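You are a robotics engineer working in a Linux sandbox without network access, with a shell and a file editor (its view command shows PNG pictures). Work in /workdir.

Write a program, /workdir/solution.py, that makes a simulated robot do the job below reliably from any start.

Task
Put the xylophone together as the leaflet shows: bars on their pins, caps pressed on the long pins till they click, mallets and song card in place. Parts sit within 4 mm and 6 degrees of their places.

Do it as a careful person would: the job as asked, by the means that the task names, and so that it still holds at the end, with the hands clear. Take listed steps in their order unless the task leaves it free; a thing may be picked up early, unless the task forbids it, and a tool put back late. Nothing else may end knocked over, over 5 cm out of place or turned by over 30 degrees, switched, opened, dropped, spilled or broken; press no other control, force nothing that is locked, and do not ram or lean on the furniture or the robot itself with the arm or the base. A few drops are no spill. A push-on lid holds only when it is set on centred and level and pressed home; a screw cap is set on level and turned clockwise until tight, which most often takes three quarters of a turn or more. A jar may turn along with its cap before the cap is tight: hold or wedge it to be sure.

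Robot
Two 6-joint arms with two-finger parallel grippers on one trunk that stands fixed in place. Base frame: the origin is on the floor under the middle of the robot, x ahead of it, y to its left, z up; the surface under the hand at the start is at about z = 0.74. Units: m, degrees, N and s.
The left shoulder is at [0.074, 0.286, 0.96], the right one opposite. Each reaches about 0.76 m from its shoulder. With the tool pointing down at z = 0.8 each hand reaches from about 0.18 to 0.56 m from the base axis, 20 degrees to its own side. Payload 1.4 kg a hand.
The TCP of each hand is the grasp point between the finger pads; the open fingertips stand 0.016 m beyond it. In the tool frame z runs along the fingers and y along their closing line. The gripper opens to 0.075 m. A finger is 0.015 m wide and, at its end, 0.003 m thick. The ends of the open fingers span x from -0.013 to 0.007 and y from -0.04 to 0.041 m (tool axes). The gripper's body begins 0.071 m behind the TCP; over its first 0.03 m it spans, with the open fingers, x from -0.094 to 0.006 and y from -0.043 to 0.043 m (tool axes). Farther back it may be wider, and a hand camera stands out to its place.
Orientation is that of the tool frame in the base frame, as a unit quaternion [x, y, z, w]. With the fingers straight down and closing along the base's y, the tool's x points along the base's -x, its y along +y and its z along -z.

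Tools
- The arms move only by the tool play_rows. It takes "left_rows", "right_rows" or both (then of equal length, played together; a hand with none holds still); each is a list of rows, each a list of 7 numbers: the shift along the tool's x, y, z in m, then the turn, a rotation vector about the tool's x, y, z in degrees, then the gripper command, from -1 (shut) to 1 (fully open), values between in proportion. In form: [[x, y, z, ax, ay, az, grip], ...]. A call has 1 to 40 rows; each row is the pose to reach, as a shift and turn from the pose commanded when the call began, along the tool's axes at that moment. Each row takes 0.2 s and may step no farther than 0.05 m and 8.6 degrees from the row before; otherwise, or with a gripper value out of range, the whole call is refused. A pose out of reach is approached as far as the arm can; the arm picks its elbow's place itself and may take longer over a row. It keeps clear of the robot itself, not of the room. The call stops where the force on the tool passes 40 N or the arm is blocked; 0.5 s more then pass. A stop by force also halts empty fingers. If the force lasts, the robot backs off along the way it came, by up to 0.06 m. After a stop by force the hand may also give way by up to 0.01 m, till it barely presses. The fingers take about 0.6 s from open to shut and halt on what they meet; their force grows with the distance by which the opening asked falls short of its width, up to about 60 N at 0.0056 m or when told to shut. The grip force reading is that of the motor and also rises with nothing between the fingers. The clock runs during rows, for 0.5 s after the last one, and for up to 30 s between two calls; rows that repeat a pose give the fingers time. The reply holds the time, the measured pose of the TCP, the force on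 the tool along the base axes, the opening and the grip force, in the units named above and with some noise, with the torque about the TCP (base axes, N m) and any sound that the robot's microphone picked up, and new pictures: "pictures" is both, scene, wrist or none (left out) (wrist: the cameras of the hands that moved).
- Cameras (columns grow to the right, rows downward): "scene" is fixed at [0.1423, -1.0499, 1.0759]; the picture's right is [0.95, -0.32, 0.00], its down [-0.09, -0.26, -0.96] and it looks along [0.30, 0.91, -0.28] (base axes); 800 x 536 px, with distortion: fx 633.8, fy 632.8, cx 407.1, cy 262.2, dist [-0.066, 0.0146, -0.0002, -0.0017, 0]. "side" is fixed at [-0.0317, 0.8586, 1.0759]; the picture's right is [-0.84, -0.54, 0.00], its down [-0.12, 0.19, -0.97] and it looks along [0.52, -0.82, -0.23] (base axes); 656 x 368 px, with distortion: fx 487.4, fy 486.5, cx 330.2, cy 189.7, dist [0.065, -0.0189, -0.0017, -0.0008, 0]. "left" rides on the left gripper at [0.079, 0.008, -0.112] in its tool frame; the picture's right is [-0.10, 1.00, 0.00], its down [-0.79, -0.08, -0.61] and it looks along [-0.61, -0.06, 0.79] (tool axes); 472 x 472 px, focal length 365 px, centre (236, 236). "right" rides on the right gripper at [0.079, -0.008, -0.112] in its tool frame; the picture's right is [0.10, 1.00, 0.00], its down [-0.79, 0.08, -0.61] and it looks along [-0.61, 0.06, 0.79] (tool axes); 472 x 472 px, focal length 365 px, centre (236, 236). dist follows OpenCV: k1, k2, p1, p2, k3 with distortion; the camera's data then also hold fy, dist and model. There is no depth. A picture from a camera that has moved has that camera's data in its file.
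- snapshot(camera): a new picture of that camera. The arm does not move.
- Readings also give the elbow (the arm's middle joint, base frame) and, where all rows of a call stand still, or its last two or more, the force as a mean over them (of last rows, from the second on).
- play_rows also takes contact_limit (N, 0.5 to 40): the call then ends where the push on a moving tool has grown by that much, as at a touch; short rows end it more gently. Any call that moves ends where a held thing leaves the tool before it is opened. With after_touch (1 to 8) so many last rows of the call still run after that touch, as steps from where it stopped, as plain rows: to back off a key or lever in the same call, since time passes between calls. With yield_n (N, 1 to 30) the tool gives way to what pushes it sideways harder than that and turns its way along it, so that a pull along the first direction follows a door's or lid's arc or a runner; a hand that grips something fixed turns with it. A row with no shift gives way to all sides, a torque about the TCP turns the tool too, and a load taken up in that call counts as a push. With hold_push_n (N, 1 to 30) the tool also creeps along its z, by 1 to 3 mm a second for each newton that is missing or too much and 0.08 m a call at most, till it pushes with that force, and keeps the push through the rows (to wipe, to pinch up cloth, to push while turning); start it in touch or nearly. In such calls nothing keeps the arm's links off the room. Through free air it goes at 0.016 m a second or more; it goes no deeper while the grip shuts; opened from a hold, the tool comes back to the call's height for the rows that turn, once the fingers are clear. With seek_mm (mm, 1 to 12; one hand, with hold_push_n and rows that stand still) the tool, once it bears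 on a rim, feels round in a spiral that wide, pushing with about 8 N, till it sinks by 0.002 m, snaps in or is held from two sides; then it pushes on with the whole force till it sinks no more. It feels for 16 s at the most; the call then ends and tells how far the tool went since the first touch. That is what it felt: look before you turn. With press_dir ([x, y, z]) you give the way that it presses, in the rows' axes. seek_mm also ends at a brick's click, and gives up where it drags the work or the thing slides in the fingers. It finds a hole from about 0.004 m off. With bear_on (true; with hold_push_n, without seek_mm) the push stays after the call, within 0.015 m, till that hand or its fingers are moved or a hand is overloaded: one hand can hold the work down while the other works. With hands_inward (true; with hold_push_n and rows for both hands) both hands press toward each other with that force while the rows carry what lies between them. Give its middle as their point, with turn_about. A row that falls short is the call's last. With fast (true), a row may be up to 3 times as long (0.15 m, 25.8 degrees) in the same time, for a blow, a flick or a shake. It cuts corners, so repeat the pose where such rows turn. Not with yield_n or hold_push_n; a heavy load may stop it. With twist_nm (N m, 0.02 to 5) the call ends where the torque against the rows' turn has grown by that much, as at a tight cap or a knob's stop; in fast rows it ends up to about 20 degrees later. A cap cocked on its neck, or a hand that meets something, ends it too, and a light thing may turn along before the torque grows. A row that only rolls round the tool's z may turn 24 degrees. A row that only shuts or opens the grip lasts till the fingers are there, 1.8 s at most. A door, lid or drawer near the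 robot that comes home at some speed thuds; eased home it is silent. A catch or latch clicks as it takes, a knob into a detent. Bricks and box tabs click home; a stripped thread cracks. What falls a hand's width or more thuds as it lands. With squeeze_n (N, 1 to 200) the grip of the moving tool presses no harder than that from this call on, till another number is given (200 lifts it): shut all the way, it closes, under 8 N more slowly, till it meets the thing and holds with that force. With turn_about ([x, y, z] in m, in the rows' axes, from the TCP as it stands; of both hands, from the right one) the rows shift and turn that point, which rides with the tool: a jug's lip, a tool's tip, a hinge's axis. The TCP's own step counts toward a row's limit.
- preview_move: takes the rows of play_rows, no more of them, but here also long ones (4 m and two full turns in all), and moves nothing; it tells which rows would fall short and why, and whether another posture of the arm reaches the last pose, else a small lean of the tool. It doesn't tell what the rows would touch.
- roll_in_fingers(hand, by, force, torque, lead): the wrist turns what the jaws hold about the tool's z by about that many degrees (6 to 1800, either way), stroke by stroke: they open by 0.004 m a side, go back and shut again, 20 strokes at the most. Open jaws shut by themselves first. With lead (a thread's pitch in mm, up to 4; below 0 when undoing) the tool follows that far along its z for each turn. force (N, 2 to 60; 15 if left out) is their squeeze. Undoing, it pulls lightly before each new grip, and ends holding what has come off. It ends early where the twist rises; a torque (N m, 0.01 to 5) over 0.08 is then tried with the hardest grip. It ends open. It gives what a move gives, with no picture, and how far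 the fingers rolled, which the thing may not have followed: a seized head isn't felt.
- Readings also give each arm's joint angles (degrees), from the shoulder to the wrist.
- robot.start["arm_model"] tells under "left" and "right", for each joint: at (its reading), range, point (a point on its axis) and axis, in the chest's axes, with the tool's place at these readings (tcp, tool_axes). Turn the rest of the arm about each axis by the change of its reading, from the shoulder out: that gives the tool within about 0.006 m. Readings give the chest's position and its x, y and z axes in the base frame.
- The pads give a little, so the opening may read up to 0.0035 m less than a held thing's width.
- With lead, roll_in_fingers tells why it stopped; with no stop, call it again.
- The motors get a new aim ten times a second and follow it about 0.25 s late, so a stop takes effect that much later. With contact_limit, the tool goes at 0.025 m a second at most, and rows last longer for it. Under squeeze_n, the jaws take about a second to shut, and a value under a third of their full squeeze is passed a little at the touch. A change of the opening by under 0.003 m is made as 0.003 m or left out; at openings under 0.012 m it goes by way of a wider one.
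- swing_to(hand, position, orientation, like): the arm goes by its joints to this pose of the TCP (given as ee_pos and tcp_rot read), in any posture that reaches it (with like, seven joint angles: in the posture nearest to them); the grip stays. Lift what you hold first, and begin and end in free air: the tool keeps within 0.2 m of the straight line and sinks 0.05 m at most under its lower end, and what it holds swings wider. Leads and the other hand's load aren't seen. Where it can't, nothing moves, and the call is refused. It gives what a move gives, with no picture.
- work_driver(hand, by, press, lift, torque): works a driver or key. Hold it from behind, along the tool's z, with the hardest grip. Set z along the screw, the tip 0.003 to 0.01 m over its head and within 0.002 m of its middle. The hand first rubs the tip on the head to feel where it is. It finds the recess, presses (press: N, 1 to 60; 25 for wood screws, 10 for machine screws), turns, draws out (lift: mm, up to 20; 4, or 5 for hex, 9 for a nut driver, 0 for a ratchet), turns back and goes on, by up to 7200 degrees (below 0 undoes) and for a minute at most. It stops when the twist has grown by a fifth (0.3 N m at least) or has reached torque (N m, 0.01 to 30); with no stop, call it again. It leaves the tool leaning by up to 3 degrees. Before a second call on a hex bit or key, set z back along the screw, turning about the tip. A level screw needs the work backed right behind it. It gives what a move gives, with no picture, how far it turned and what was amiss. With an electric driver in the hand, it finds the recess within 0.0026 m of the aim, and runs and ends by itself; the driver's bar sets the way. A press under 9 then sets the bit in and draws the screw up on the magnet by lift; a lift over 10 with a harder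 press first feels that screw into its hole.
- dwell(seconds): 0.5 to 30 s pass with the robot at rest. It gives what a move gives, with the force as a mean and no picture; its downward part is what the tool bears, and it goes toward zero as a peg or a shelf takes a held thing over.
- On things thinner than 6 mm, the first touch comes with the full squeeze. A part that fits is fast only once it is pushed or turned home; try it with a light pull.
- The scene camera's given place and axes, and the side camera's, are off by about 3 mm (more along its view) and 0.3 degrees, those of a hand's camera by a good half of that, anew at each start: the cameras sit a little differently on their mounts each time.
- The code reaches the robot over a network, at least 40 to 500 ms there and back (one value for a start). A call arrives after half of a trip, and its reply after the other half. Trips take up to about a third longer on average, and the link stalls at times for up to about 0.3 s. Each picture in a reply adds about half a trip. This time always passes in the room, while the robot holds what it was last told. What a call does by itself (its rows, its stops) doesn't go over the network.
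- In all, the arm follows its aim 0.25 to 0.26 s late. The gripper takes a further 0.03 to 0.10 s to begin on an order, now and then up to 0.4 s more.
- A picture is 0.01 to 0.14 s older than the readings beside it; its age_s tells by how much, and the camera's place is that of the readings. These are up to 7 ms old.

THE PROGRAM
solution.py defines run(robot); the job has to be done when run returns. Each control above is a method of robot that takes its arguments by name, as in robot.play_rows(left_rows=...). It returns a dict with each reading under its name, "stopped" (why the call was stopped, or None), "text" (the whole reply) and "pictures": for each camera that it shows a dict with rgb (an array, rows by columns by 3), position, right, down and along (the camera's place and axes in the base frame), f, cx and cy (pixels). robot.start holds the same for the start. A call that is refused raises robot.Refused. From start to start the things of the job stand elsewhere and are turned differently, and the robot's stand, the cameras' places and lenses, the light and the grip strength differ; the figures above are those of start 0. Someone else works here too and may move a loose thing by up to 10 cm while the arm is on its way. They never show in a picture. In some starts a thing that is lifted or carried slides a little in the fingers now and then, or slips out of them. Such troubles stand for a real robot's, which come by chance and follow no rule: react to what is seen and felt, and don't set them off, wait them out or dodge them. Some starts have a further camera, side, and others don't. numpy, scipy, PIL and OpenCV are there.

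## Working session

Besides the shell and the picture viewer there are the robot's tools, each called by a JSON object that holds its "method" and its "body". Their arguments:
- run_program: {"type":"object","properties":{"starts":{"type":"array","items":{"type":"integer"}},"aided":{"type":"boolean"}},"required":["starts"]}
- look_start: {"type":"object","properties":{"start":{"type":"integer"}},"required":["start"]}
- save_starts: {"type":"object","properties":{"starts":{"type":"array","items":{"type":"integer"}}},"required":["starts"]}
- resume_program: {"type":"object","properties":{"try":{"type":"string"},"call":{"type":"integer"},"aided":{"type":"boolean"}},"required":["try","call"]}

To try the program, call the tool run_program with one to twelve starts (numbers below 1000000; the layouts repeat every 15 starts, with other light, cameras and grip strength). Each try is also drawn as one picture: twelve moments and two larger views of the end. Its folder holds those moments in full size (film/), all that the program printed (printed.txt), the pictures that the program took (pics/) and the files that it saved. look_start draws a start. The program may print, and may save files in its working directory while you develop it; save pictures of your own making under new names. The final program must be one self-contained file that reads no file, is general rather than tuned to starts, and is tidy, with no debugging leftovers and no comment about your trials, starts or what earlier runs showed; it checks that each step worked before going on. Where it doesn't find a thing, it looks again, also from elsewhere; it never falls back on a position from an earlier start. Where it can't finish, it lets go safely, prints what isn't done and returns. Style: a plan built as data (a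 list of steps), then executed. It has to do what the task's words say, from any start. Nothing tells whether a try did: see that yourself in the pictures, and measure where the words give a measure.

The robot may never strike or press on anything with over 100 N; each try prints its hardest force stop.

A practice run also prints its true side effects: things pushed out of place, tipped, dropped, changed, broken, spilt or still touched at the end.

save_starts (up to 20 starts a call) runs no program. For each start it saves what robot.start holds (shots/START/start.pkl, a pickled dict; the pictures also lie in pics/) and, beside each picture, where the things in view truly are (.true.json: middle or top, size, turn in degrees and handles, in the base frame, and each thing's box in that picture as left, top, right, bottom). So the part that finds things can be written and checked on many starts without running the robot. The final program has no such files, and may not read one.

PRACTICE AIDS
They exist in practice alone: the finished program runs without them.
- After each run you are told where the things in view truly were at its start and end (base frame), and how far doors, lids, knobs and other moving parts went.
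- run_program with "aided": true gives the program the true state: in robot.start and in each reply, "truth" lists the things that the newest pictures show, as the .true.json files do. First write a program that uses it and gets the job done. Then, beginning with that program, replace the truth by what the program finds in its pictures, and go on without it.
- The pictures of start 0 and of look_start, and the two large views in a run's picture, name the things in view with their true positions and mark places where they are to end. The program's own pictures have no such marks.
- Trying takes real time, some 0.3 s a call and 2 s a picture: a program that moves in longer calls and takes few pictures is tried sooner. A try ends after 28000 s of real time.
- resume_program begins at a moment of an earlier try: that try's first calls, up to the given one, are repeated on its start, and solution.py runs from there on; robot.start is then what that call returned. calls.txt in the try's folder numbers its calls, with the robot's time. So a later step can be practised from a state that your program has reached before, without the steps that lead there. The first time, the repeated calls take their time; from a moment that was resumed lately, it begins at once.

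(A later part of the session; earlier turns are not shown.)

```bash
cd /workdir; cat dev/d_scene.py dev/e_arm.py
```

```text
# ----------------------------------------------------------------------------- finding the things

ON_TABLE = np.array([0.01, 0.01, 0.0003, 0.002, 0.002, 0.1])
RESTING = {"mallet": np.array([0.01, 0.01, 0.008, 0.001, 0.12, 0.1]),
           "cap": np.array([0.005, 0.005, 0.0005, 0.002, 0.002, 0.001]),
           "card": np.array([0.002, 0.0006, 0.0005, 0.035, 0.002, 0.01])}


def refine(thing, T, spread, looks, others):
    """The pose near T that suits all pictures best, and the fits that agree with it."""
    start, fits = T, []
    looks = [look for look in looks if norm(look.camera[:3, 3] - T[:3, 3]) < 0.58]
    loose = np.hypot(spread, [0.001] * 3 + [0.003] * 3)
    for reaches in ((12, 6, 3), (6, 3)):
        fits = [fit_thing(look, thing, T, loose, reaches, others) for look in looks]
        fits = [fit for fit in fits if fit and fit.share > 0.4 and fit.seen >= 10]
        for scale in (1000.0, 100.0, 20.0):
            H = np.diag(spread ** -2)
            gradient = H @ vector6(inv(start) @ T)
            for fit in fits:
                miss, weight = vector6(inv(fit.T) @ T), fit_weight(fit)
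                fit.miss = miss @ weight @ miss
                weight = weight / (1 + fit.miss / scale)
                H, gradient = H + weight, gradient + weight @ miss
            T = T @ step6(-np.linalg.solve(H, gradient))
    return T, [fit for fit in fits if fit.miss < 60]


class Scene:
    """All that stands on the table."""

    def __init__(self):
        self.frame, self.card = make_frame(), make_card()
        self.stand, self.rack, self.leaflet = make_stand(), make_rack(), make_leaflet()
        self.bars = [make_bar(i) for i in range(8)]
        self.caps = [make_cap(i) for i in range(8)]
        self.mallets = [make_mallet(i) for i in range(2)]
        self.parts = [*self.bars, *self.caps, *self.mallets, self.card]
        self.things = [self.frame, *self.bars, *self.mallets, self.stand, self.card, self.rack, self.leaflet, *self.caps]

    def known(self, *left_out):
        return [thing for thing in self.things if thing.T is not None and thing not in left_out]

    def place(self, thing, T):
        """Notes where a thing is. What sits on the frame goes with it."""
        thing.T = T
        for part in self.parts:
            if part.seat is not None:
                part.T = self.frame.T @ part.seat

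    def taken(self, things, grow=0.0):
        return np.any([np.zeros(GRID_SHAPE, bool)] + [footprint(t, grow) for t in things if not t.lost], 0)

    def in_front(self, thing):
        """The things that may hide this one."""
        kinds = {"frame": ("bar", "cap", "mallet", "card"), "bar": ("mallet", "card")}.get(thing.kind, ("card",))
        return [t for t in self.known(thing) if t.kind in kinds and not t.lost
                and (t.kind == "mallet" or thing.kind != "frame" or t.seat is not None)]

    def rested(self, mallet, T):
        """A mallet's pose T, let down onto the table and the bars that lie under it."""
        level, along = levelled(T), np.linspace(0, HANDLE_END, 50)
        under, points = np.zeros(len(along), bool), apply(level, np.outer(along, (1, 0, 0)) + 0.005 * UP)
        for bar in self.bars:
            if bar.T is not None:
                under |= bar.boxes[0].distance(apply(inv(bar.T), points)) < 0
        slopes = np.linspace(-0.2, 0.2, 201)
        balls = (BAR_HEIGHT * under + np.where(along < 0, HANDLE_RADIUS, BALL_RADIUS) - np.outer(slopes, along)).max(1)
        k = np.argmin(balls + slopes * MALLET_BALANCE + 0.02 * np.abs(slopes - T[2, 0]))
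        return level @ pose(ry(-np.degrees(slopes[k])), balls[k] * UP)

    def guesses(self, thing, looks, tops):
        """Likely poses of a thing with their scores, from its pattern as seen from above. tops caches the views."""
        def seen(height, *materials):
            if height not in tops:
                tops[height] = TopView(looks, height)
            return tops[height].of(*materials)

        solid = [t for t in self.known(thing) if t.kind in ("frame", "fixture")]
        allowed = ~self.taken(solid)
        if thing is self.frame:
            bars = [bar for bar in self.bars if bar.seat is not None]
            layers = [(seen(0.011, "warm", "felt", *(COLOURS[bar.index] for bar in bars)), thing.boxes[0], 0.015, 0.5)]
            layers += [(seen(FELT_TOP, "felt"), box, 0.02, 0.25) for box in thing.boxes[1:3]]
            layers += [(seen(0.045, COLOURS[bar.index]), Box(bar.seat[:3, 3], bar.boxes[0].half, 90), 0.012, 0.2)
                       for bar in bars[:1] + bars[-1:]]
            return search_shape(layers, range(0, 360, 4) if thing.T is None else yaw_of(thing.T) + np.arange(-60, 61, 4))
        if thing.kind == "bar":
            layer = seen(0.008, COLOURS[thing.index])
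            layer[~allowed | self.taken(self.mallets)] = 0
            return search_shape([(layer, thing.boxes[0], 0.012, 1.0)], range(0, 180, 6), allowed, 2)
        if thing.kind == "mallet":
            ball, handle = seen(0.014, "red"), seen(0.014, "wood")
            others = self.taken([m for m in self.mallets if m is not thing], 0.003)
            handle[~allowed | others], ball[~allowed | others] = -0.5, -1
            found = search_shape([(ball, Box((0, 0, 0), [0.008] * 3), 0.014, 0.5), (handle, thing.boxes[1], 0.012, 0.5)],
                                 range(0, 360, 4), allowed, 2)
            return [(score, shifted(T, UP * 0.013)) for score, T in found]
        if thing.kind == "cap":
            if "caps" not in tops:
                tops["caps"] = cv2.GaussianBlur(cap_evidence(looks), (0, 0), 0.8)
            layer = tops["caps"] * ~self.taken(solid + [c for c in self.caps if c is not thing], 0.005)
            layer *= (norm(CELLS - (0.1, 0.1)) < 0.85) & (CELLS[..., 0] > 0.19)
            cell = np.unravel_index(layer.argmax(), GRID_SHAPE)
            return [(3 * layer[cell], flat(*CELLS[cell]))]
        if thing is self.card:
            return [(1.0, shifted(self.stand.T, UP * 0.006))] if self.stand.T is not None else []
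        if thing is self.leaflet:
            layer = seen(0.0, "white")
            foot = [(layer, Box((0.01, 0, 0), (0.01, 0.21, 1)), 0, 1.0), (layer, Box((-0.012, 0, 0), (0.01, 0.21, 1)), 0, -0.7)]
            ends = [(layer, Box((0.006, y, 0), (0.006, 0.012, 1)), 0, -0.15) for y in (-0.23, 0.23)]
            return search_shape(foot + ends, range(-12, 13, 2), (CELLS[..., 0] > 0.55) & (CELLS[..., 0] < 0.84))
        layer = seen(0.008, "warm")
        layer[self.taken(self.known(thing), 0.004)] = -0.5
        allowed &= norm(CELLS - (0.3, 0.1)) < 0.7
        return search_shape([(layer, thing.boxes[0], 0.015, 1.0)], range(0, 180, 4), allowed, 2)

    def locate(self, thing, looks, tops=None):
        """Looks for a thing anywhere in these pictures. Sets its pose and tells whether it was found."""
        found, before, tops = [], thing.T, {} if tops is None else tops
        if thing is self.card:
            self.locate(self.stand, looks, tops)
        for score, T in self.guesses(thing, looks, tops):
            if score > 0.25 and not thing.outlines:
                found.append((score, T))
            elif score > 0.25:
                self.place(thing, T)
                T, fits = refine(thing, T, RESTING.get(thing.kind, ON_TABLE), looks, self.in_front(thing))
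                if fits and thing.kind == "mallet":
                    T, fits = refine(thing, self.rested(thing, T), ON_TABLE, looks, self.in_front(thing))
                found += [(score * sum(fit.seen * fit.share for fit in fits), T)] * bool(fits)
        thing.score = [round(s) for s, _ in found]  # dev
        self.place(thing, max(found, key=lambda pair: pair[0])[1] if found else before)
        thing.lost = not found
        return bool(found)

    def calibrate_roughly(self, arms, looks):
        """A first calibration, on the bars that single pictures show whole."""
        fits = []
        for bar in self.bars[1:]:
            own = [fit for look in looks for fit in first_bar_fits(look, [bar])]
            if own:
                places = np.array([fit.T[:2, 3] for fit in own])
                middle = own[np.argmin(norm(places[:, None] - places).sum(1))].T
                bar.T = flat(*middle[:2, 3], yaw_of(middle))
                for fit in own:
                    if abs(wrap(yaw_of(fit.T) - yaw_of(middle))) > 90:
                        half_turn = pose(rz(180))
                        fit.in_camera = fit.in_camera @ half_turn
                        fit.information = adjoint(half_turn) @ fit.information @ adjoint(half_turn)
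                fits += [fit for fit in own if norm(fit.T[:2, 3] - middle[:2, 3]) < 0.1]
        self.adjust(arms, looks, fits)

    def calibrate_finely(self, arms, looks):
        """Calibrates on all that the pictures show of the frame and the bars."""
        for reaches, size in (((14, 7, 4), 0.01), ((5, 3), 0.004)):
            fits = [fit_thing(look, thing, thing.T, [size] * 3 + [3 * size] * 3, reaches, self.in_front(thing))
                    for look in looks for thing in [self.frame] + self.bars
                    if thing.T is not None and norm(thing.T[:3, 3] - look.camera[:3, 3]) < 0.55]
            self.adjust(arms, looks, [fit for fit in fits if fit and fit.share > 0.5 and fit.seen > 20])

    def adjust(self, arms, looks, fits):
        self.fits = fits  # dev
        calibrate(arms, fits)
        for look in looks:
            look.camera = look.arm.camera(look.q, look.slack)

    def sketch(self, arms, looks):
        """Calibrates the arms roughly and finds about where the frame and the bars are."""
        for arm in arms:
            balance_colours(arm, looks)
        self.calibrate_roughly(arms, looks)
        tops = {}
        for thing in [self.frame] + self.bars:
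            score, T = self.guesses(thing, looks, tops)[0]
            thing.T, thing.lost = (T, False) if score > 0.25 else (None, True)

    def locate_all(self, looks):
        """Finds anew all things that do not sit on the frame."""
        things = [t for t in (self.frame, self.leaflet, *self.mallets, *self.bars, self.rack, self.card, *self.caps)
                  if t.seat is None]
        tops = {}
        for thing in things:
            thing.lost |= thing.kind in ("cap", "mallet")
        for thing in things:
            self.locate(thing, looks, tops)

# ----------------------------------------------------------------------------- moving an arm

FRICTION = np.array([0.38, 0.34, 0.7, 0.8, 0.7, 0.7])
DROOP = np.array([0.0, 0.15, 0.15, 0.0, 0.0, 0.0])
RUN_UP = np.array([0.7, 0.8, 1.0, 1.3, 1.0, 1.0])
SHOULDER = np.eye(6)[1]
FINE_JOINTS = [0, 1, 3, 5]


class Setback(Exception):
    """A step did not go as planned."""


class Arm(ArmModel):
    """One arm. q is what its joints read, aim is what they were last told; it has the thing held at the pose hold.

    first_hold is how the thing was taken, or how it came to rest after it slid.
    """

    def __init__(self, robot, hand):
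        super().__init__(hand)
        self.robot, self.grip, self.held, self.hold, self.first_hold = robot, 1.0, None, None, None
        self.q = self.aim = np.delete(robot.start[hand + "_joint angles"], 2)
        self.in_step, self.heard = False, ""
        self.read(robot.start)

    def read(self, reply):
        q = np.delete(reply[self.hand + "_joint angles"], 2)
        J = np.radians(jacobian(self.hand, q)[:3])
        q = q + J.T @ np.linalg.solve(J @ J.T + 6e-6 * np.eye(3), reply[self.hand + "_ee_pos"] - forward(self.hand, q)[:3, 3])
        self.slack, self.q = np.clip(self.slack + (q - self.q) / 0.5, -1, 1), q
        self.reply, self.opening = reply, reply[self.hand + "_opening"]
        self.heard += str(reply.get("heard") or "")

    @property
    def T(self):
        return self.tool(self.q, self.slack)

    def look(self):
        return Look(self, self.robot.snapshot(camera=self.hand)["pictures"][self.hand], self.opening)

    def swing(self, q):
        """Goes to these joint angles whatever the aim was, which also makes the aim known."""
        T = forward(self.hand, q)
        self.read(self.robot.swing_to(hand=self.hand, position=T[:3, 3].tolist(), like=np.insert(q, 2, 0).tolist(),
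                                      orientation=Rot.from_matrix(T[:3, :3]).as_quat().tolist()))
        self.aim, self.in_step = q, not self.reply["stopped"]

    def rows_between(self, a, b):
        move = jacobian(self.hand, (a + b) / 2) @ np.radians(b - a)
        return max(norm(move[:3]) / 0.036, np.degrees(norm(move[3:])) / 7, np.abs(b - a).max() / 7)

    def play(self, path, **options):
        """Takes the aim through these joint angles, in a row each or more."""
        aims = [self.aim]
        for q in path:
            aims += list(np.linspace(aims[-1], q, int(self.rows_between(aims[-1], q)) + 2)[1:])
        for first in range(1, len(aims), 22):
            origin, part = inv(forward(self.hand, self.aim)), aims[first:first + 22]
            moves = [vector6(origin @ forward(self.hand, q)) for q in part]
            rows = [[*move[:3].tolist(), *np.degrees(move[3:]).tolist(), self.grip] for move in moves]
            self.read(self.robot.play_rows(**{self.hand + "_rows": rows}, **options))
            short = re.search(r"out of reach\D*(\d+)", self.reply["text"])
            self.aim = self.q if self.reply["stopped"] else aims[first + int(short[1]) - 2] if short else part[-1]
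            if self.reply["stopped"] or short:
                self.in_step = False
                raise Setback(f"the {self.hand} arm was stopped: {self.reply['stopped'] or 'out of reach'}")

    def aim_for(self, q, way=0.0, force=(0, 0, 0), torque=(0, 0, 0)):
        """The aim at which the joints, coming this way, rest at q while the tool pushes with this force."""
        friction = FRICTION + 0.1 * SHOULDER * np.abs(gravity_torque(self.hand, q))
        load = jacobian(self.hand, q).T @ np.r_[force, torque]
        return q + friction * np.clip(way, -1, 1) - DROOP + np.degrees(load / STIFFNESS)

    def follow(self, corners):
        """Goes through these joint angles at an even pace, easing in and out."""
        corners = np.array([self.q, *corners])
        marks = np.r_[0, np.cumsum([self.rows_between(a, b) + 1e-6 for a, b in zip(corners, corners[1:])])]
        pace = np.r_[0.5, np.ones(int(marks[-1] / 0.85)), 0.5, 0.2]
        points = np.array([np.interp(np.r_[0, np.cumsum(pace)] / pace.sum() * marks[-1], marks, c) for c in corners.T]).T
        ways = np.diff(points, axis=0) / pace[:, None] / 0.3
        self.play([self.aim_for(q, way) for q, way in zip(points[1:], ways)])

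    def glide(self, T, force=(0, 0, 0), torque=(0, 0, 0), step=0.008, rest=1):
        """Moves the tool straight to the pose T."""
        start, goal = self.T, self.angles(T, self.slack)
        if not margin(goal) > 0:
            raise Setback(f"the {self.hand} arm cannot reach there")
        move = vector6(inv(start) @ T)
        shares = np.linspace(0, 1, int(max(norm(move[:3]) / step, norm(move[3:]) / 0.05)) + 2)
        points = [self.angles(start @ step6(move * s), self.slack) for s in shares]
        aims = [self.aim_for(q, (goal - self.q) / 0.4, force, torque) for q in points if margin(q) > 0]
        self.play(aims + aims[-1:] * rest)

    def grips(self, thing):
        return 0.5 * WIDTH[thing.kind] - 0.0005 < self.opening < WIDTH[thing.kind] + 0.004

    def rise(self, height):
        self.glide(self.raised(self.T, height), step=0.012, rest=0)

    def raised(self, T, height, pull=0.0):
        """The pose T lifted, and drawn toward the shoulder as far as it takes to be in reach."""
        inward = unit((PAN_AXIS[self.hand] - T[:3, 3]) * (1, 1, 0))
        for extra in np.arange(0, 0.2, 0.005):
            lifted = shifted(T, UP * height + inward * (pull + extra))
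            if self.angles(lifted)[2] > min(40, self.angles(T)[2]):
                break
        return lifted

    def set_grip(self, opening, **options):
        """Opens or shuts the fingers while the joints stay at ease."""
        self.grip = float(np.clip(opening / 0.0375 - 1, -1, 1))
        self.play([self.aim_for(self.q)] * 4, **options)

    def landing(self, T, point):
        """What the fine joints lack for the tool to head as in T, with this point of it where T has it.

        Also gives by how much the point would miss, sideways, and the heading, if only the shoulder went on.
        """
        now = self.T
        J = np.radians(jacobian(self.hand, self.q + self.bend(self.q, self.slack)))
        J = np.r_[J[:3] + np.cross(J[3:].T, now[:3, :3] @ point).T, J[5:]][:, FINE_JOINTS]
        miss = np.r_[apply(T, point) - apply(now, point), rotvec(T[:3, :3] @ now[:3, :3].T)[2]]
        lack = np.zeros(6)
        lack[FINE_JOINTS] = np.linalg.solve(J, miss)
        miss = miss - J[:, 1] * miss[2] / J[2, 1]
        return lack, norm(miss[:2]), abs(np.degrees(miss[3])), np.abs(lack[FINE_JOINTS]) * norm(J[:2].T)

    def poise(self, T, point, tolerance, turn_tolerance=2.0, gap=0.7):
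        """Trims the joints till lowering the shoulder, by about gap degrees, will land the tool's point as in T.

        The joints stick and slip, so each trim takes a run-up, and is tried till it comes out close enough.
        """
        bias = np.zeros(6)
        for attempt in range(14):
            lack, miss, turn, shares = self.landing(T, point)
            if miss < tolerance * (1 + 0.05 * attempt) and turn < turn_tolerance and lack[1] > 0.25:
                break
            lack[1] -= gap
            moving = np.zeros(6, bool)
            moving[FINE_JOINTS] = (shares[0] > 0.6 * tolerance, abs(lack[1]) > gap - 0.25,
                                   shares[2] > 0.6 * tolerance, turn > 0.7 * turn_tolerance)
            moving[3] |= not moving.any()
            goal = self.q + lack * moving
            back = np.minimum(goal - RUN_UP * moving, self.q)
            end = self.aim_for(goal + bias * moving, 1.0 * moving)
            self.play([self.aim_for(back, -1.0 * (back < self.q))] * 2 + [self.aim_for(back, 1.0 * moving), end, end])
            bias += 0.4 * np.clip(goal - self.q, -0.6, 0.6) * moving
        if attempt > 3: note('poise', attempt, round(miss * 1e3, 2), round(turn, 2), lack.round(2))

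    def lower(self, degrees, force=0.0):
        """Turns the shoulder alone, which takes the tool down; what it meets there gets about this force."""
        load = np.degrees(-force * jacobian(self.hand, self.q)[2, 1] / STIFFNESS[1])
        first, last = (self.aim_for(self.q + SHOULDER * d, SHOULDER) for d in (0, degrees + load))
        self.play([*np.linspace(first, last, int((degrees + load) / 0.4) + 2), last])
```

```bash
cd /workdir; cat dev/f_plan.py
```

```text
# ----------------------------------------------------------------------------- planning grasps and paths

WIDTH = {"bar": BAR_WIDTH, "cap": 2 * CAP_RADIUS, "mallet": 2 * HANDLE_RADIUS, "card": 2 * CARD_HALF[1], "frame": 0.016}
TURNS = {kind: np.array([pose(rz(a)) for a in range(0, 360, step)])
         for kind, step in (("bar", 180), ("cap", 15), ("mallet", 360), ("card", 180), ("frame", 360))}
SIDE_GAPS = (0.012, 0.008, 0.0045, 0.003)
PARK = {hand: pose(tool_rot(30 * s, 0), (0.27, 0.45 * s, 0.98)) for hand, s in SIDE.items()}
TRUNK = Thing("trunk", "fixture", [Box((0, 0, 0.826), (0.18, 0.45, 0.045)), Box((0, 0, 1.2), (0.07, 0.07, 0.4))]
              + [Box(p - 0.03 * UP, (0.06, 0.06, 0.09)) for p in PAN_AXIS.values()])
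TRUNK.T = np.eye(4)


@lru_cache(maxsize=32)
def hand_spheres(opening):
    """Spheres, as centre and radius in the tool frame, that stand for the fingers, the gripper and the wrist."""
    rows = [(0.088, 0, -0.122, 0.021), (0.055, 0, -0.115, 0.018), (0.025, 0, -0.11, 0.018)]
    rows += [(-0.044, 0, z, 0.045) for z in (-0.12, -0.16, -0.2, -0.24)]
    rows += [(x, y, -0.08, 0.018) for x in np.linspace(-0.078, -0.01, 4) for y in (-0.03, 0, 0.03)]
    for z in (0.016, 0.011, 0.005, -0.002, -0.01, -0.02, -0.03, -0.041, -0.052):
        back = np.interp(z, (-0.052, -0.03, 0.016), (-0.094, -0.05, -0.006))
        thick = np.interp(z, (-0.06, -0.008, 0.016), (0.029, 0.008, 0.003))
        rows += [(x, s * (opening / 2 + y), z, 0) for x in np.linspace(back, 0.006, 3 + (z < 0) + (z < -0.025))
                 for y in (0, thick) for s in (-1, 1)]
    return np.array(rows, float)


def thing_spheres(thing, T=np.eye(4)):
    """Points all over a thing, as spheres without radius; of the frame, over its board."""
    points = [apply(box.T, np.stack(np.meshgrid(*[np.linspace(-h, h, int(h / 0.005) + 2) for h in box.half]), -1).reshape(-1, 3))
              for box in thing.boxes[:1 if thing.kind == "frame" else None]]
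    return np.pad(apply(T, np.concatenate(points)), ((0, 0), (0, 1)))


def gaps(spheres, poses, things, limit=0.025):
    """The distance, up to the limit, from the spheres in each pose to each thing and, last, to the table."""
    P = np.einsum("nij,mj->nmi", poses[:, :3, :3], spheres[:, :3]) + poses[:, None, :3, 3]
    result = np.full((len(poses), len(things) + 1), limit)
    result[:, -1] = np.minimum((P[..., 2] - spheres[:, 3]).min(1) - TABLE, limit)
    low, high = (P - spheres[:, 3:]).min(1), (P + spheres[:, 3:]).max(1)
    for k, thing in enumerate(things):
        corners = apply(thing.T, np.concatenate([box.corners for box in thing.boxes]))
        least, most = corners.min(0) - limit, corners.max(0) + limit
        rows = np.flatnonzero(((high > least) & (low < most)).all(1))
        n, m = np.nonzero(((P[rows] + spheres[:, 3:] > least) & (P[rows] - spheres[:, 3:] < most)).all(-1))
        if len(n):
            local = apply(inv(thing.T), P[rows[n], m])
            np.minimum.at(result[:, k], rows[n], np.min([box.distance(local) for box in thing.boxes], 0) - spheres[m, 3])
    return result


def lifted(poses, heights):
    """The poses at each of these heights above themselves."""
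    return np.concatenate([poses + np.outer((0, 0, h, 0), (0, 0, 0, 1)) for h in heights])


def fingertip_pose(point, heading, tilt):
    """The tool pose whose lowest fingertip edge is as high as the point, with the middle of the pads over it."""
    R = tool_rot(heading, tilt)
    middle = R @ (0.006 * tilt / 45, 0, 0.016)
    lowest = min((R @ (x, 0, 0.016))[2] for x in (-0.006, 0.006))
    return pose(R, np.array(point) - (middle[0], middle[1], lowest))


def lowest_tip(R):
    """The lowest point of the shut fingertips, in the tool frame."""
    corners = np.array([(x, y, 0.016) for x in (-0.006, 0.006) for y in (-0.003, 0.003)])
    return corners[corners @ R[2] < (corners @ R[2]).min() + 0.0005].mean(0)


class Grasps:
    """The ways to hold a thing: tool poses in its axes, how awkward each is, and which suit fine work."""

    def __init__(self, thing):
        if thing.kind == "bar":
            spots = [((x * thing.boxes[0].half[0], 0, 0.0015), 0, 2 * x * x) for x in (0, -0.3, 0.3, -0.6, 0.6, -0.88, 0.88)]
        elif thing.kind == "cap":
            spots = [((0, 0, 0.0025), 0, 0)]
        elif thing.kind == "mallet":
            spots = [((x, 0, -0.004), heading, 200 * (x + 0.065) ** 2) for heading in (0, 180)
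                     for x in (-0.033, -0.05, -0.065, -0.08, -0.1, -0.13)]
        elif thing.kind == "card":
            spots = [((x, 0, 0.048), 0, 400 * x * x) for x in (0, -0.02, 0.02, -0.038, 0.038)]
        else:
            spots = [(apply(rail.T, (u, 0, -0.003)), yaw_of(rail.T) + heading, 0) for rail in thing.boxes[1:3]
                     for u in np.linspace(-0.12, 0.12, 7) for heading in (0, 180)]
            spots += [((u, CRADLES_V, 0.017), heading, 0) for u in CRADLES_U for heading in (-90, 90)]
            spots += [(SLOT + (u, 0, 0.003), heading, 1) for u in (-0.025, 0.025) for heading in (0, 180)]
        rows = [(fingertip_pose(point, heading, tilt), cost + ((tilt - 8) / 25) ** 2, tilt)
                for point, heading, cost in spots for tilt in (-20, -10, 0, 10, 20, 30, 38, 45, 51)]
        self.poses, self.cost, tilt = map(np.array, zip(*rows))
        self.fine_cost = np.where((tilt <= 30) & (self.cost < 2) | (thing.kind == "card"), self.cost, np.inf)


class Move:
    """One carry: the arm takes the thing, turned by turn, with the tool at grasp, and brings it to the goal."""

    def __init__(self, arm, thing, grasp, turn, goal, opening, cost):
        self.arm, self.thing, self.grasp, self.turn, self.goal = arm, thing, grasp, turn, goal
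        self.opening, self.cost = opening, cost
        self.poses, self.path = np.array([thing.T @ turn, goal]) @ grasp, goal[None]


class Stroke:
    """The shut fingertips draw a thing over the table: the tool goes through poses, and the thing along its path."""

    def __init__(self, arm, thing, poses, path, hooked):
        self.arm, self.thing, self.poses, self.path, self.hooked = arm, thing, poses, path, hooked
        self.opening = 0.0


def ways_to_draw(thing, inward):
    """Paths on which a thing can be drawn inward, each with the places for the fingertip, and whether it hooks.

    Hooked from behind one end, a long thing swings about the other. Pressed on from above, a thing slides along.
    """
    T, along, ways = thing.T, unit(thing.T[:3, 0] * (1, 1, 0)), []
    box = thing.boxes[-1]
    ends = [apply(T @ box.T, (s * (box.half[0] - 0.015), 0, 0)) for s in (-1, 1)]
    for end, pivot in (ends, ends[::-1]) if thing.kind != "cap" else ():
        across = unit(np.cross(UP, end - pivot))
        sense = np.sign(across @ inward)
        tips = [(end - sense * across * (box.half[1] + d)) * (1, 1, 0) + TABLE * UP for d in (0.012, 0.018, 0.026)]
        ways += [([pose(rz(sense * a), pivot) @ pose(p=-pivot) @ T for a in range(0, last + 1, 10)], tips, True)
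                 for last in (30, 40, 50, 60, 70)]
    top = UP * box.half[2]
    tips = ([apply(T, (0, 0, CAP_HEIGHT)) - 0.009 * inward] if thing.kind == "cap"
            else [p + top + 0.4 * box.half[1] * np.cross(UP, along) * (np.cross(UP, along) @ inward)
                  for p in (np.mean(ends, 0), *ends)])
    for way in [rz(a) @ inward for a in range(-60, 61, 15)]:
        if thing.kind != "mallet" or abs(way @ along) > 0.95:
            ways += [([shifted(T, way * d) for d in np.arange(0, last, 0.01)], tips, False) for last in (0.035, 0.055, 0.085)]
    return [(np.array(path), tips, hooked) for path, tips, hooked in ways]


class Planner:
    """reserved marks table cells to keep free; home is where the frame is to go, if it has yet to.

    shunned lists the moves that have failed, so that another try goes about it in another way.
    """

    def __init__(self, scene, arms):
        self.scene, self.arms, self.home = scene, arms, None
        self.grasps = {thing: Grasps(thing) for thing in scene.things if thing.kind in WIDTH}
        self.reserved, self.shunned = np.zeros(GRID_SHAPE, bool), []

    def obstacles(self, *left_out):
        return self.scene.known(*left_out) + [TRUNK]

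    def goal_of(self, thing, place=None):
        return (self.scene.frame.T if self.home is None else self.home) @ seat_of(thing, place)

    def strain(self, arm, poses):
        """How awkward these tool poses are for an arm; infinite where it cannot take them."""
        q = inverse(arm.hand, inv(arm.foot()) @ poses) - arm.bend(np.array([0, 50, 65, 45, 90, 0.0]), 0.0)
        room, elbow = margin(q), np.nan_to_num(q[..., 2])
        cost = ramp(room, 20, 5) + 3 * ramp(elbow, 65, 30) ** 2 + ((np.nan_to_num(q[..., 4]) - 90) / 60) ** 2
        cost += 2 * ramp(poses[..., 0, 3], 0.28, 0.2) * (poses[..., 2, 3] < 0.85)
        for T in (T for move in self.shunned if move.arm is arm for T in move.poses[[0, -1]]):
            cost += 0.6 * (norm((poses - T)[..., :3, 3]) < 0.012) * (norm((poses - T)[..., :3, :3]).max(-1) < 0.15)
        return np.where((room > 5) & (elbow > 30) & (poses[..., 1, 3] * SIDE[arm.hand] > -0.25), cost, np.inf)

    def reach(self, arm, thing, T):
        """The strain of each grasp on a thing at T, or at a stack of poses, for each of its like turns."""
        return self.strain(arm, (T[..., None, :, :] @ TURNS[thing.kind])[..., None, :, :] @ self.grasps[thing].poses)

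    def room(self, thing, poses, others):
        """For tool poses at a thing: the best opening, and the gaps that it leaves to each obstacle.

        The fingertips may touch the table, or what a mallet lies on.
        """
        found, heights = [], (0.0035 * (thing.kind == "mallet"), 0.012, 0.03)
        for side in SIDE_GAPS:
            near = gaps(hand_spheres(WIDTH[thing.kind] + 2 * side), lifted(poses, heights), others, side)
            near = near.reshape(3, len(poses), -1).min(0)
            near[:, -1] = np.where(near[:, -1] > -0.001, side, near[:, -1])
            found.append(near)
        best = np.argmax(np.min(found, -1) - 1e-6 * np.arange(len(found))[:, None], 0)
        return WIDTH[thing.kind] + 2 * np.array(SIDE_GAPS)[best], np.array(found)[best, np.arange(len(poses))]

    def can_press(self, arm, T):
        """Whether the aim that presses hard at this tool pose stays off the trunk, as the arm demands."""
        aim = arm.aim_for(arm.angles(T), force=(0, 0, -28))
        return gaps(hand_spheres(WIDTH["cap"]), forward(arm.hand, aim)[None], [TRUNK])[0, 0] > -0.008

    def options(self, arm, thing, T, others):
        """For each grasp on a thing at T: its cost with the best turn, that turn, and the opening."""
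        cost = self.reach(arm, thing, T)
        openings, ok = np.zeros(cost.shape), np.isfinite(cost)
        if ok.any():
            poses = (T @ TURNS[thing.kind])[:, None] @ self.grasps[thing].poses
            openings[ok], near = self.room(thing, poses[ok], others)
            camera = poses[ok][:, 2] @ (0.088, 0, -0.122, 1) - TABLE
            fits = (near > [0.0005 if t.loose else 0.002 for t in others] + [0.002]).all(1) & (camera > 0.027)
            cost[ok] += np.where(fits, 5 * ramp(near.min(1), 0.009, 0) ** 2, np.inf)
            if thing.kind == "cap" and T[2, 3] > TABLE + FELT_TOP and T[0, 3] < 0.34:
                cost[ok] += [0 if self.can_press(arm, tool) else np.inf for tool in poses[ok]]
        best = cost.argmin(0)
        return cost.min(0), TURNS[thing.kind][best], openings[best, np.arange(len(best))]

    def lying_on(self, thing):
        def height(t):
            return (t.T @ t.boxes[-1].T)[2, 3]

        loose = [t for t in self.scene.known(thing) if t.loose and not t.lost and height(t) > height(thing)]
        near = gaps(thing_spheres(thing), lifted(thing.T[None], np.arange(0.006, 0.03, 0.003)), loose, 0.001).min(0)
        return [t for t, gap in zip(loose, near) if gap < -0.0025]

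    def carry(self, thing, goal, costs=None, others=None, start=None):
        """The best single carry to the goal, or None. Without other costs for the grasps, it is one for fine work."""
        costs, start = self.grasps[thing].fine_cost if costs is None else costs, thing.T if start is None else start
        others, moves = others or self.obstacles(thing), []
        for arm in self.arms:
            if np.isfinite(self.reach(arm, thing, start).min(0) + self.reach(arm, thing, goal).min(0) + costs).any():
                (take, turn, opening), (put, end, _) = (self.options(arm, thing, T, others) for T in (start, goal))
                k = np.argmin(take + put + costs)
                moves.append(Move(arm, thing, self.grasps[thing].poses[k], turn[k], goal @ end[k], opening[k],
                                  take[k] + put[k] + costs[k]))
        return min((move for move in moves if np.isfinite(move.cost)), key=lambda move: move.cost, default=None)

    def free_spots(self, thing, others):
        """Poses in which the thing could lie on the table, and what the lack of room costs at each."""
        room = cv2.distanceTransform(np.uint8(~(self.scene.taken(others) | self.reserved)), cv2.DIST_L2, 5) * CELL
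        lying = pose(ry(-2), (0.066, 0, BALL_RADIUS)) if thing.kind == "mallet" else np.eye(4)
        yaws = {"bar": range(0, 180, 30), "mallet": range(0, 360, 30)}.get(thing.kind, (0,))
        spots = np.array([flat(x, y, yaw) @ lying for x in np.arange(0.24, 0.6, 0.025)
                          for y in np.arange(-0.4, 0.63, 0.025) for yaw in yaws])
        points = np.einsum("nij,mj->nmi", spots[:, :2, :3], thing_spheres(thing)[:, :3]) + spots[:, None, :2, 3]
        cells = np.clip(np.round((points - GRID_ORIGIN) / CELL).astype(int), 0, np.array(GRID_SHAPE[::-1]) - 1)
        room = room[cells[..., 1], cells[..., 0]].min(1)
        ok = (room > 0.012) & (points[..., 1].min(1) > -0.43) & (points[..., 0].min(1) > 0.19)
        return spots[ok], 3 * ramp(room[ok], 0.045, 0.012) ** 2

    def relay(self, thing, goal, others):
        """A carry to a free spot from which one more carry takes the thing to its goal, or None.

        For a thing that must leave its place, or is hard to take there, any spot that is easy to reach will do.
        """
        grasps, (spots, cramp) = self.grasps[thing], self.free_spots(thing, others)
        here, first, second, ease = [], [], [], []
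        for arm in self.arms:
            there = self.reach(arm, thing, spots).min(1)
            here.append(grasps.cost + self.options(arm, thing, thing.T, others)[0])
            first.append((there + here[-1]).min(1))
            second.append((there + grasps.fine_cost + self.options(arm, thing, goal, others)[0]).min(1))
            ease.append((there + grasps.cost).min(1))
        cost = np.min(first, 0) + cramp + 2 * norm(spots[:, :2, 3] - thing.T[:2, 3])
        must = (footprint(thing) & self.reserved).any() or np.min(here) > 2
        for onward, costs in ((True, cost + np.min(second, 0)), (False, cost + np.min(ease, 0)))[:1 + must]:
            ranks = np.unique(np.geomspace(1, np.isfinite(costs).sum() + 1, 80).astype(int))[:-1] - 1
            for k in np.argsort(costs)[ranks]:
                if not onward or self.carry(thing, goal, None, others, spots[k]):
                    move = self.carry(thing, spots[k], grasps.cost, others)
                    if move:
                        return move
        return None

    def suits(self, arm, goals):
        """For each of these poses, whether the thing in the hand can be brought there as it is held."""
        poses = goals @ inv(arm.hold)
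        return np.isfinite(self.strain(arm, poses)) & (self.room(arm.held, poses, self.obstacles(arm.held))[1].min(1) > 0.001)

    def set_down(self, arm):
        """A free spot for the thing in the hand, however it is held."""
        thing = arm.held
        spots, cramp = self.free_spots(thing, self.obstacles(thing))
        spots, cramp = (spots[:, None] @ TURNS[thing.kind]).reshape(-1, 4, 4), np.repeat(cramp, len(TURNS[thing.kind]))
        poses = spots @ inv(arm.hold)
        best = spots[np.argsort(self.strain(arm, poses) + cramp + 5 * norm((poses - arm.T)[:, :2, 3]))[:200]]
        return best[np.argmax(self.suits(arm, best))]

    def hardness(self, thing, T, others):
        """How hard it is to take a thing at T; where that cannot be done, it grows with the distance."""
        cost = min((self.options(arm, thing, T, others)[0] + self.grasps[thing].cost).min() for arm in self.arms)
        nearest = min(norm((apply(T, thing.boxes[-1].corners) - foot)[:, :2]).min() for foot in PAN_AXIS.values())
        return min(cost, 100 * nearest)

    def rake(self, thing, others, crowded=False):
        """A stroke that makes a thing easier to take and keeps clear of the others, or None.

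        Loose things count as a hindrance to taking it only where it is crowded.
        """
        arm = min(self.arms, key=lambda arm: norm(PAN_AXIS[arm.hand] - thing.T[:3, 3]))
        inward = unit((PAN_AXIS[arm.hand] - thing.T[:3, 3]) * (1, 1, 0))
        fixed, body, hand = [t for t in others if crowded or not t.loose], thing_spheres(thing), hand_spheres(0)
        now, ways = self.hardness(thing, thing.T, fixed), []
        for path, tips, hooked in ways_to_draw(thing, inward) if now > 20 else ():
            near = gaps(body, path, others, 0.015)[:, :-1]
            if (near >= np.minimum(near[0] - 0.001, 0.008)).all():
                then = self.hardness(thing, path[-1], fixed)
                ways += [(then + 0.15 * len(path) + 100 * (0.015 - near[-1].min()), path, tips, hooked)] * int(then < now - 2)
        bearing = np.degrees(np.arctan2(-inward[1], -inward[0]))
        shapes = [(tool_rot(bearing + turn, tilt) @ rz(roll), abs(turn) / 50 + tilt / 30 + abs(roll) / 60)
                  for turn in (0, -25, 25) for tilt in (20, 32, 43, 50, 58, 65) for roll in (0, -40, 40, -70, 70)]
        for _, path, tips, hooked in sorted(ways, key=lambda way: way[0]):
            poses = np.array([[pose(R, apply(T @ inv(path[0]), tip) - R @ lowest_tip(R)) for T in path]
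                              for tip in tips for R, _ in shapes])
            cost = self.strain(arm, poses).max(1) + np.tile([cost for _, cost in shapes], len(tips))
            for k in np.argsort(cost)[:np.isfinite(cost).sum()]:
                if (gaps(hand, poses[k], others)[:, :-1].min() > 0.006 and gaps(hand[hand[:, 2] < -0.04], poses[k], []).min() > 0.007
                        and (not hooked or gaps(hand, poses[k, :1], [thing])[0, 0] > 0.003)):
                    return Stroke(arm, thing, poses[k], path, hooked)
        return None

    def advance(self, thing, goal, waiting=()):
        """The next move toward having a thing where one carry takes it to its goal. What is in the way goes first."""
        others = self.obstacles(thing)
        loose = [t for t in others if t.loose and t not in waiting]
        fixed = [t for t in others if t not in loose]
        needed, in_the_way = footprint(thing, 0.04), self.lying_on(thing)
        if not in_the_way:
            move = thing.loose and (self.relay(thing, goal, others) or self.rake(thing, others))
            if move:
                return move
            move = self.carry(thing, goal, None, fixed) or thing.loose and (self.relay(thing, goal, fixed) or self.rake(thing, fixed))
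            if not move:
                return None
            near = np.r_[gaps(hand_spheres(move.opening), move.poses, loose), gaps(thing_spheres(thing), move.path, loose)]
            in_the_way = [loose[k] for k in np.argsort(near.min(0)[:-1]) if near[:, k].min() < 0.015]
            needed |= np.any([footprint(thing, 0.02, T) for T in move.path]
                             + [norm(CELLS - apply(T, (0.04, 0, -0.06))[:2]) < 0.08 for T in move.poses], 0)
        before, self.reserved = self.reserved, self.reserved | needed
        moves = (self.advance(t, self.goal_of(t), (*waiting, thing)) for t in in_the_way if t not in waiting)
        move = next(filter(None, moves), None)
        self.reserved = before
        return move

    def loosen(self, thing, goal):
        """The last resort for a thing that others hem in: it is taken from under them, or they are drawn apart."""
        loose = [t for t in self.scene.known() if t.loose]
        near = gaps(thing_spheres(thing), thing.T[None], loose)[0, :-1]
        strokes = (self.rake(loose[k], self.obstacles(loose[k]), True) for k in np.argsort(near) if near[k] < 0.02)
        return thing.loose and self.relay(thing, goal, self.obstacles(thing)) or next(filter(None, strokes), None)

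    def next_move(self, wishes):
        """A move toward one of these wishes, each a thing and its goal, or None."""
        moves = (plan(thing, goal) for plan in (self.advance, self.loosen) for thing, goal in wishes)
        return next(filter(None, moves), None)

    def tow(self, goal):
        """A carry that slides the frame to the goal by a rail, a cradle or the slot, pulling as nearly in line as can be."""
        frame = self.scene.frame
        way, places = unit(goal[:3, 3] - frame.T[:3, 3]) @ frame.T[:3, :3], self.grasps[frame].poses[:, :3, 3]
        costs = self.grasps[frame].fine_cost + 30 * np.abs(np.cross(places, way)[:, 2]) - 5 * places @ way
        others = self.obstacles(frame)
        _, near = self.room(frame, frame.T @ self.grasps[frame].poses, others)
        return self.carry(frame, goal, np.where(near.min(1) > 0.002, costs, np.inf), [t for t in others if t.seat is None])

    def best_home(self):
        """Where the frame should stand for the arms to work on all of it, and the path there."""
        frame, card, others = self.scene.frame, self.scene.card, self.obstacles(self.scene.frame)
        poses = np.array([frame.T] + [pose(frame.T[:3, :3], (x, y, TABLE))
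                                      for x in np.arange(0.31, 0.56, 0.02) for y in np.arange(-0.16, 0.3, 0.02)])
        distance = norm(poses[:, :2, 3] - frame.T[:2, 3])
        cost = 25 * distance + 3 * (distance > 0)
        for thing in self.scene.parts:
            if thing.seat is None and thing.T is not None:
                cost += 15 * ramp((poses @ seat_of(thing))[:, 0, 3], 0.26, 0.22) * (thing.kind != "mallet")
                there = np.array([self.reach(arm, thing, poses @ seat_of(thing)).min(1) + self.grasps[thing].fine_cost
                                  for arm in self.arms])
                if thing.kind == "card":
                    here = np.array([self.options(arm, thing, thing.T, self.obstacles(thing))[0] for arm in self.arms])
                    cost += 2 * np.minimum((there + here[:, None]).min((0, 2)), 30)
                else:
                    own = np.argmin([norm(PAN_AXIS[arm.hand] - thing.T[:3, 3]) for arm in self.arms])
                    cost += np.minimum(np.minimum(there[own], there[1 - own] + 2 * (thing.kind == "bar")).min(1), 25)
        others = [t for t in others if t.seat is None]
        loose, board = np.array([t.loose for t in others]), thing_spheres(frame)[::3]

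        def hitch(T):
            fixed = [t for t in others if not t.loose and t is not card]
            return 20 * (card in others and not self.carry(card, T @ seat_of(card), None, fixed))

        best = (cost[0] + hitch(poses[0]), poses[:1])
        for k in np.argsort(cost):
            if cost[k] < best[0]:
                path = np.linspace(frame.T, poses[k], int(distance[k] / 0.025) + 2)
                near = gaps(board, path, others)[:, :-1]
                touched = (near < np.minimum(near[0] - 0.002, 0.02)).any(0)
                total = cost[k] + 2 * touched.sum() + hitch(poses[k])
                if not touched[~loose].any() and total < best[0] and self.tow(poses[k]):
                    best = (total, path)
        return best[1]

    def route(self, arm, goal):
        """The corners, in joint angles, of the lowest path to the goal that keeps well clear of all things."""
        spheres = hand_spheres(max(arm.opening, 0.0375 * (arm.grip + 1)))
        if arm.held:
            spheres = np.r_[spheres, thing_spheres(arm.held, arm.hold)]
        ends, others, routes = (arm.T, arm.tool(goal)), self.obstacles(arm.held), []
        for level, pull in ((0, 0), (0.82, 0), (0.84, 0), (0.86, 0), (0.89, 0), (0.86, 0.07), (0.89, 0.07), (0.93, 0),
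                            (0.93, 0.07), (0.93, 0.15), (0.98, 0.15), (0.95, -0.07)):
            tops = [arm.raised(T, max(level - T[2, 3], 0), 0.0) for T in ends]
            corners = [arm.q] + [arm.angles(T) for T in (tops[0], *(arm.raised(T, 0, pull) for T in tops), tops[1])] + [goal]
            if not margin(np.array(corners[1:-1])).min() > 0:
                continue
            poses = np.array([arm.tool(q) for a, b in zip(corners, corners[1:])
                              for q in np.linspace(a, b, int(2.5 * arm.rows_between(a, b)) + 2)[1:]])
            from_ends = np.min([norm((poses - T)[:, :2, 3]) + 0.1 * norm((poses - T)[:, :3, 0]) for T in ends], 0)
            spare = (gaps(spheres, poses, others).min(1) - np.minimum(0.016, from_ends)).min()
            routes.append((min(spare, 0), -len(routes), corners[1:]))
            if spare >= 0:
                break
        if not routes or max(routes)[0] < -0.012:
            raise Setback(f"the {arm.hand} arm finds no free path")
        return max(routes)[2]
```

```bash
cd /workdir; sed -n 1,215p dev/g_skills.py
```

```text
# ----------------------------------------------------------------------------- the work

# Places of the left hand, as x, y, z, heading and tilt, from which its camera covers its half of the table.
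SURVEY = [(0.21, 0.53, 0.97, -5, -5), (0.26, 0.42, 0.95, -5, 20), (0.32, 0.48, 0.96, -70, -5), (0.38, 0.6, 0.98, -70, -20),
          (0.49, 0.52, 0.93, -10, 20), (0.52, 0.47, 0.95, 30, 20), (0.54, 0.41, 0.94, 5, 20), (0.54, 0.29, 0.94, -20, 20),
          (0.52, 0.18, 0.92, -20, 20), (0.46, 0.16, 0.95, -90, 15), (0.26, 0.25, 0.98, -45, 5), (0.37, 0.1, 1.01, 85, -20),
          (0.21, 0.03, 0.93, 20, 20)]
# How far over its seat a part first meets the frame, and how hard the fingers hold it.
ENTRY = {"bar": LONG_PIN_TOP - FELT_TOP, "cap": LONG_PIN_TOP - CAP_SEAT, "mallet": 0.0097, "card": 0.0137}
SQUEEZE = {"bar": 200, "cap": 45, "mallet": 200, "card": 35, "frame": 200}
PRESSES = (8, 13, 18, 23, 28, 32)
# Offsets in mm, along and across the hand's heading, for one try after another at seating a part.
NUDGES = [(0, 0), (0, 0), (1.5, 0), (-1.5, 0), (0, 1.2), (0, -1.2), (3, 0), (-3, 0)]
NEARBY = np.array([0.003, 0.003, 0.0012, 0.004, 0.004, 0.02])
FRAME_NEARBY = np.array([0.002, 0.002, 0.001, 0.003, 0.003, 0.008])
IN_HAND = np.array([0.002, 0.0015, 0.0015, 0.015, 0.03, 0.02])
SLID = np.array([0.005, 0.0015, 0.005, 0.03, 0.2, 0.03])
PAD = np.array([0, 0, 0.012])
mm = lambda T: (vector6(T) * [1e3, 1e3, 1e3, 57.3, 57.3, 57.3]).round(1)  # dev
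fs = lambda f: f and f'{f.seen}/{f.share:.2f}{"" if f.by_colour else "c"}({f.fine[0]}/{f.fine[1]})'  # dev


class Worker:
    def __init__(self, robot):
        self.arms = [Arm(robot, hand) for hand in SIDE]
        self.scene = Scene()
        self.planner = Planner(self.scene, self.arms)
        self.busy, self.move = None, None

    # Getting about and looking

    def use(self, arm):
        """Gets the other arm out of the way."""
        other = self.busy
        if other not in (None, arm):
            self.travel(other, PARK[other.hand])
        self.busy = arm

    def travel(self, arm, T):
        self.use(arm)
        if not arm.in_step:
            arm.swing(arm.q)
        arm.follow(self.planner.route(arm, arm.angles(T)))

    def sweep(self):
        """Pictures of the whole table."""
        looks = []
        self.use(None)
        for arm in self.arms:
            s, self.busy = SIDE[arm.hand], arm
            arm.grip = arm.grip if arm.held else -0.8
            for x, y, z, heading, tilt in SURVEY:
                arm.follow([inverse(arm.hand, pose(tool_rot(s * heading, tilt), (x, s * y, z)))])
                looks.append(arm.look())
            self.use(None)
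        return looks

    def look_at(self, arm, point, distances, count):
        """Pictures of a point, from places as unlike as can be."""
        sight = apply(MOUNT[arm.hand], np.outer(distances, unit(np.array([0, -0.3, 1]))))
        poses = np.array([pose(R, point - R @ s) for s in sight for heading in range(-130, 131, 26)
                          for R in (tool_rot(heading, tilt, lean) for tilt in (-15, 5, 25) for lean in (-20, 0, 20))])
        poses = poses[(self.planner.strain(arm, poses) < 1.6) & (poses[:, 2, 3] > 0.86) & (poses[:, 0, 3] < 0.6)]
        if len(poses):
            poses = poses[gaps(hand_spheres(0.075), poses, self.planner.obstacles(arm.held), 0.04).min(1) > 0.035]
        q, looks = inverse(arm.hand, poses) * (2, 2, 2, 2, 2, 1), []
        chosen = [np.argmin(norm(q - arm.q * (2, 2, 2, 2, 2, 1)))] if len(poses) else []
        while len(chosen) < min(count, len(q)):
            chosen.append(np.argmax(norm(q[:, None] - q[chosen]).min(1)))
        for k in sorted(chosen, key=lambda k: q[k, 5] * np.sign(-arm.q[5])):
            arm.grip = arm.grip if arm.held else -0.8
            self.travel(arm, poses[k])
            looks.append(arm.look())
        return looks

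    def find(self, thing):
        """Looks for a lost thing round where it last was, and then everywhere. Tells whether it was found."""
        looks = []
        if thing.T is not None:
            near = np.r_[thing.T[:2, 3], TABLE]
            for arm in sorted(self.arms, key=lambda arm: norm(PAN_AXIS[arm.hand] - near)):
                looks += self.look_at(arm, near, (0.28, 0.36, 0.44), 3)
                if looks and self.scene.locate(thing, looks):
                    note('found', thing.name, thing.T[:3, 3], round(yaw_of(thing.T)), thing.score)
                    return True
        if not self.scene.locate(thing, looks + self.sweep()) and thing.loose:
            thing.T = None
        note('found by sweep' if not thing.lost else 'NOT FOUND', thing.name, thing.T is not None and thing.T[:3, 3], thing.score)
        return not thing.lost

    def sight(self, thing, look):
        """Corrects the pose of a thing that the hand is about to touch."""
        fit = recognise(look, thing, thing.T, NEARBY, self.scene.in_front(thing))
        note('sight', thing.name, fs(fit), fit and mm(inv(thing.T) @ fit.T))
        if not fit:
            thing.lose()
            raise Setback(f"the {thing.name} is not where it was")
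        change = vector6(inv(thing.T) @ fit.T)
        self.scene.place(thing, fit.T)
        if norm(change[:3]) > 0.007 or norm(change[3:]) > 0.09:
            raise Setback(f"the {thing.name} has shifted")

    def sight_held(self, arm, look, goal):
        """Corrects the pose of the thing in the hand, and makes sure that it can still be brought to the goal."""
        thing, tool, A = arm.held, look.camera @ inv(arm.mount()), adjoint(inv(arm.first_hold) @ pose(p=PAD))
        if not arm.grips(thing):
            raise Setback(f"the {thing.name} has slipped out")
        firm, slid = (recognise(look, thing, tool @ arm.first_hold, A @ np.diag(s ** 2) @ A.T) for s in (IN_HAND, SLID))
        note('held', thing.name, *[x for f in (firm, slid) for x in (fs(f), f and mm(pose(p=-PAD) @ inv(tool) @ f.T @ inv(arm.first_hold) @ pose(p=PAD)))])
        if slid and slid.share > 0.1 + (firm.share if firm else 0.5):
            arm.hold = arm.first_hold = inv(tool) @ slid.T
            note('SLID', thing.name)
            if not self.planner.suits(arm, goal[None])[0]:
                raise Setback(f"the {thing.name} has slid too far in the fingers")
        elif firm:
            arm.hold = inv(tool) @ firm.T
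        thing.T = tool @ arm.hold

    def sight_base(self, base, look, T):
        """The pose, near T, of the frame or the stand as this picture shows it."""
        held = [arm.held for arm in self.arms if arm.held]
        fit = fit_thing(look, base, T, FRAME_NEARBY, (10, 5, 3, 2), self.scene.in_front(base) + held)
        note('base', fs(fit), fit and mm(inv(T) @ fit.T))
        if not fit or fit.share < 0.4:
            base.lose()
            raise Setback(f"the {base.name} is not where it was")
        return fit.T

    def offsets(self, thing, looks):
        """How far the middle of a seated part lies from its place, and how it is turned, in each picture that shows it."""
        found, middle = [], thing.boxes[-1].T
        for look in looks:
            T = self.sight_base(self.scene.frame, look, self.scene.frame.T) @ thing.seat
            fit = recognise(look, thing, T, NEARBY, self.scene.in_front(thing))
            note('SEATED', thing.name, fs(fit), fit and mm(inv(T @ middle) @ fit.T @ middle))
            found += [vector6(inv(T @ middle) @ fit.T @ middle)] if fit else []
        return found

    def inspect(self, thing):
        """Looks whether a part lies in its seat. One that does not is loose again."""
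        def in_place(offset):
            return norm(offset[:3]) < 0.003 and norm(offset[3:]) < 0.09

        arm, middle = self.busy or self.arms[0], thing.boxes[-1].T
        found = self.offsets(thing, [arm.look()]) if thing.kind == "bar" else []
        if not (found and in_place(found[0])):
            found += self.offsets(thing, self.look_at(arm, (thing.T @ middle)[:3, 3], (0.21, 0.25), 3))
        if not found and thing.kind != "bar": return note('UNSEEN', thing.name)  # dev
        if not found:
            thing.lose()
            raise Setback(f"the {thing.name} is not in its seat")
        if not in_place(np.median(found, 0)):
            thing.T, thing.seat = thing.T @ middle @ step6(np.median(found, 0)) @ inv(middle), None
            raise Setback(f"the {thing.name} does not lie right in its seat")

    # Handling things

    def grasp(self, move):
        arm, thing, self.move = move.arm, move.thing, move
        note('GRASP', thing.name, arm.hand, thing.T[:3, 3], 'tilt', round(np.degrees(np.arccos(-move.poses[0][2, 2]))), 'cost', round(move.cost, 1), 'to', move.goal[:3, 3])
        self.use(arm)
        arm.grip = move.opening / 0.0375 - 1
        self.travel(arm, arm.raised(move.poses[0], 0.05))
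        self.sight(thing, arm.look())
        thing.T = thing.T @ move.turn
        goal = thing.T @ move.grasp
        arm.glide(shifted(goal, UP * 0.025), rest=0)
        arm.glide(shifted(goal, UP * 0.006), step=0.005)
        arm.poise(goal, PAD, 0.0015)
        arm.lower(arm.landing(goal, PAD)[0][1])
        arm.set_grip(0, squeeze_n=SQUEEZE[thing.kind])
        note('shut', arm.opening, mm(inv(goal) @ arm.T))
        if not arm.grips(thing):
            arm.set_grip(move.opening)
            thing.lose()
            raise Setback(f"the fingers missed the {thing.name}")
        arm.held, arm.hold = thing, inv(arm.T) @ thing.T
        arm.first_hold = arm.hold

    def take(self, move):
        self.grasp(move)
        self.sight_held(move.arm, move.arm.look(), move.goal)
        move.arm.rise(0.05)

    def release(self, arm):
        """Eases off, opens the fingers as far as there is room, and lifts the hand."""
        opening = self.planner.room(arm.held, arm.T[None], self.planner.obstacles(arm.held))[0][0]
        arm.set_grip(0)
        arm.set_grip(opening)
        arm.held = None
        arm.rise(0.05)

    def put(self, arm, goal):
        """Lays the thing in the hand on the table."""
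        thing = arm.held
        self.travel(arm, arm.raised(goal @ inv(arm.hold), 0.03))
        self.sight_held(arm, arm.look(), goal)
        arm.glide(shifted(goal, UP * 0.005) @ inv(arm.hold), step=0.006, rest=0)
        arm.glide(goal @ inv(arm.hold), (0, 0, -2.5), step=0.003)
        note('PUT', thing.name, mm(inv(goal) @ arm.T @ arm.hold))
        thing.T = shifted(goal, (arm.T @ arm.hold - goal)[:3, 3] * (1, 1, 0))
        self.release(arm)

    def line_up(self, arm, base, F, seat, nudge):
        """Looks and trims in turn till the thing in the hand will land on its seat. Gives the base's pose as seen."""
        turn_tolerance = 3.0 if arm.held.kind == "cap" else 0.5
        for _ in range(4):
            look = arm.look()
            self.sight_held(arm, look, F @ seat)
            F = self.sight_base(base, look, F)
            T = shifted(F @ seat, UP * ENTRY[arm.held.kind] + nudge) @ inv(arm.hold)
            lack, miss, turn, _ = arm.landing(T, arm.hold[:3, 3])
            note('line', round(miss * 1e3, 2), round(turn, 2), round(lack[1], 2))
            if miss < 0.0009 and turn < 1.4 * turn_tolerance and lack[1] > 0.1:
```

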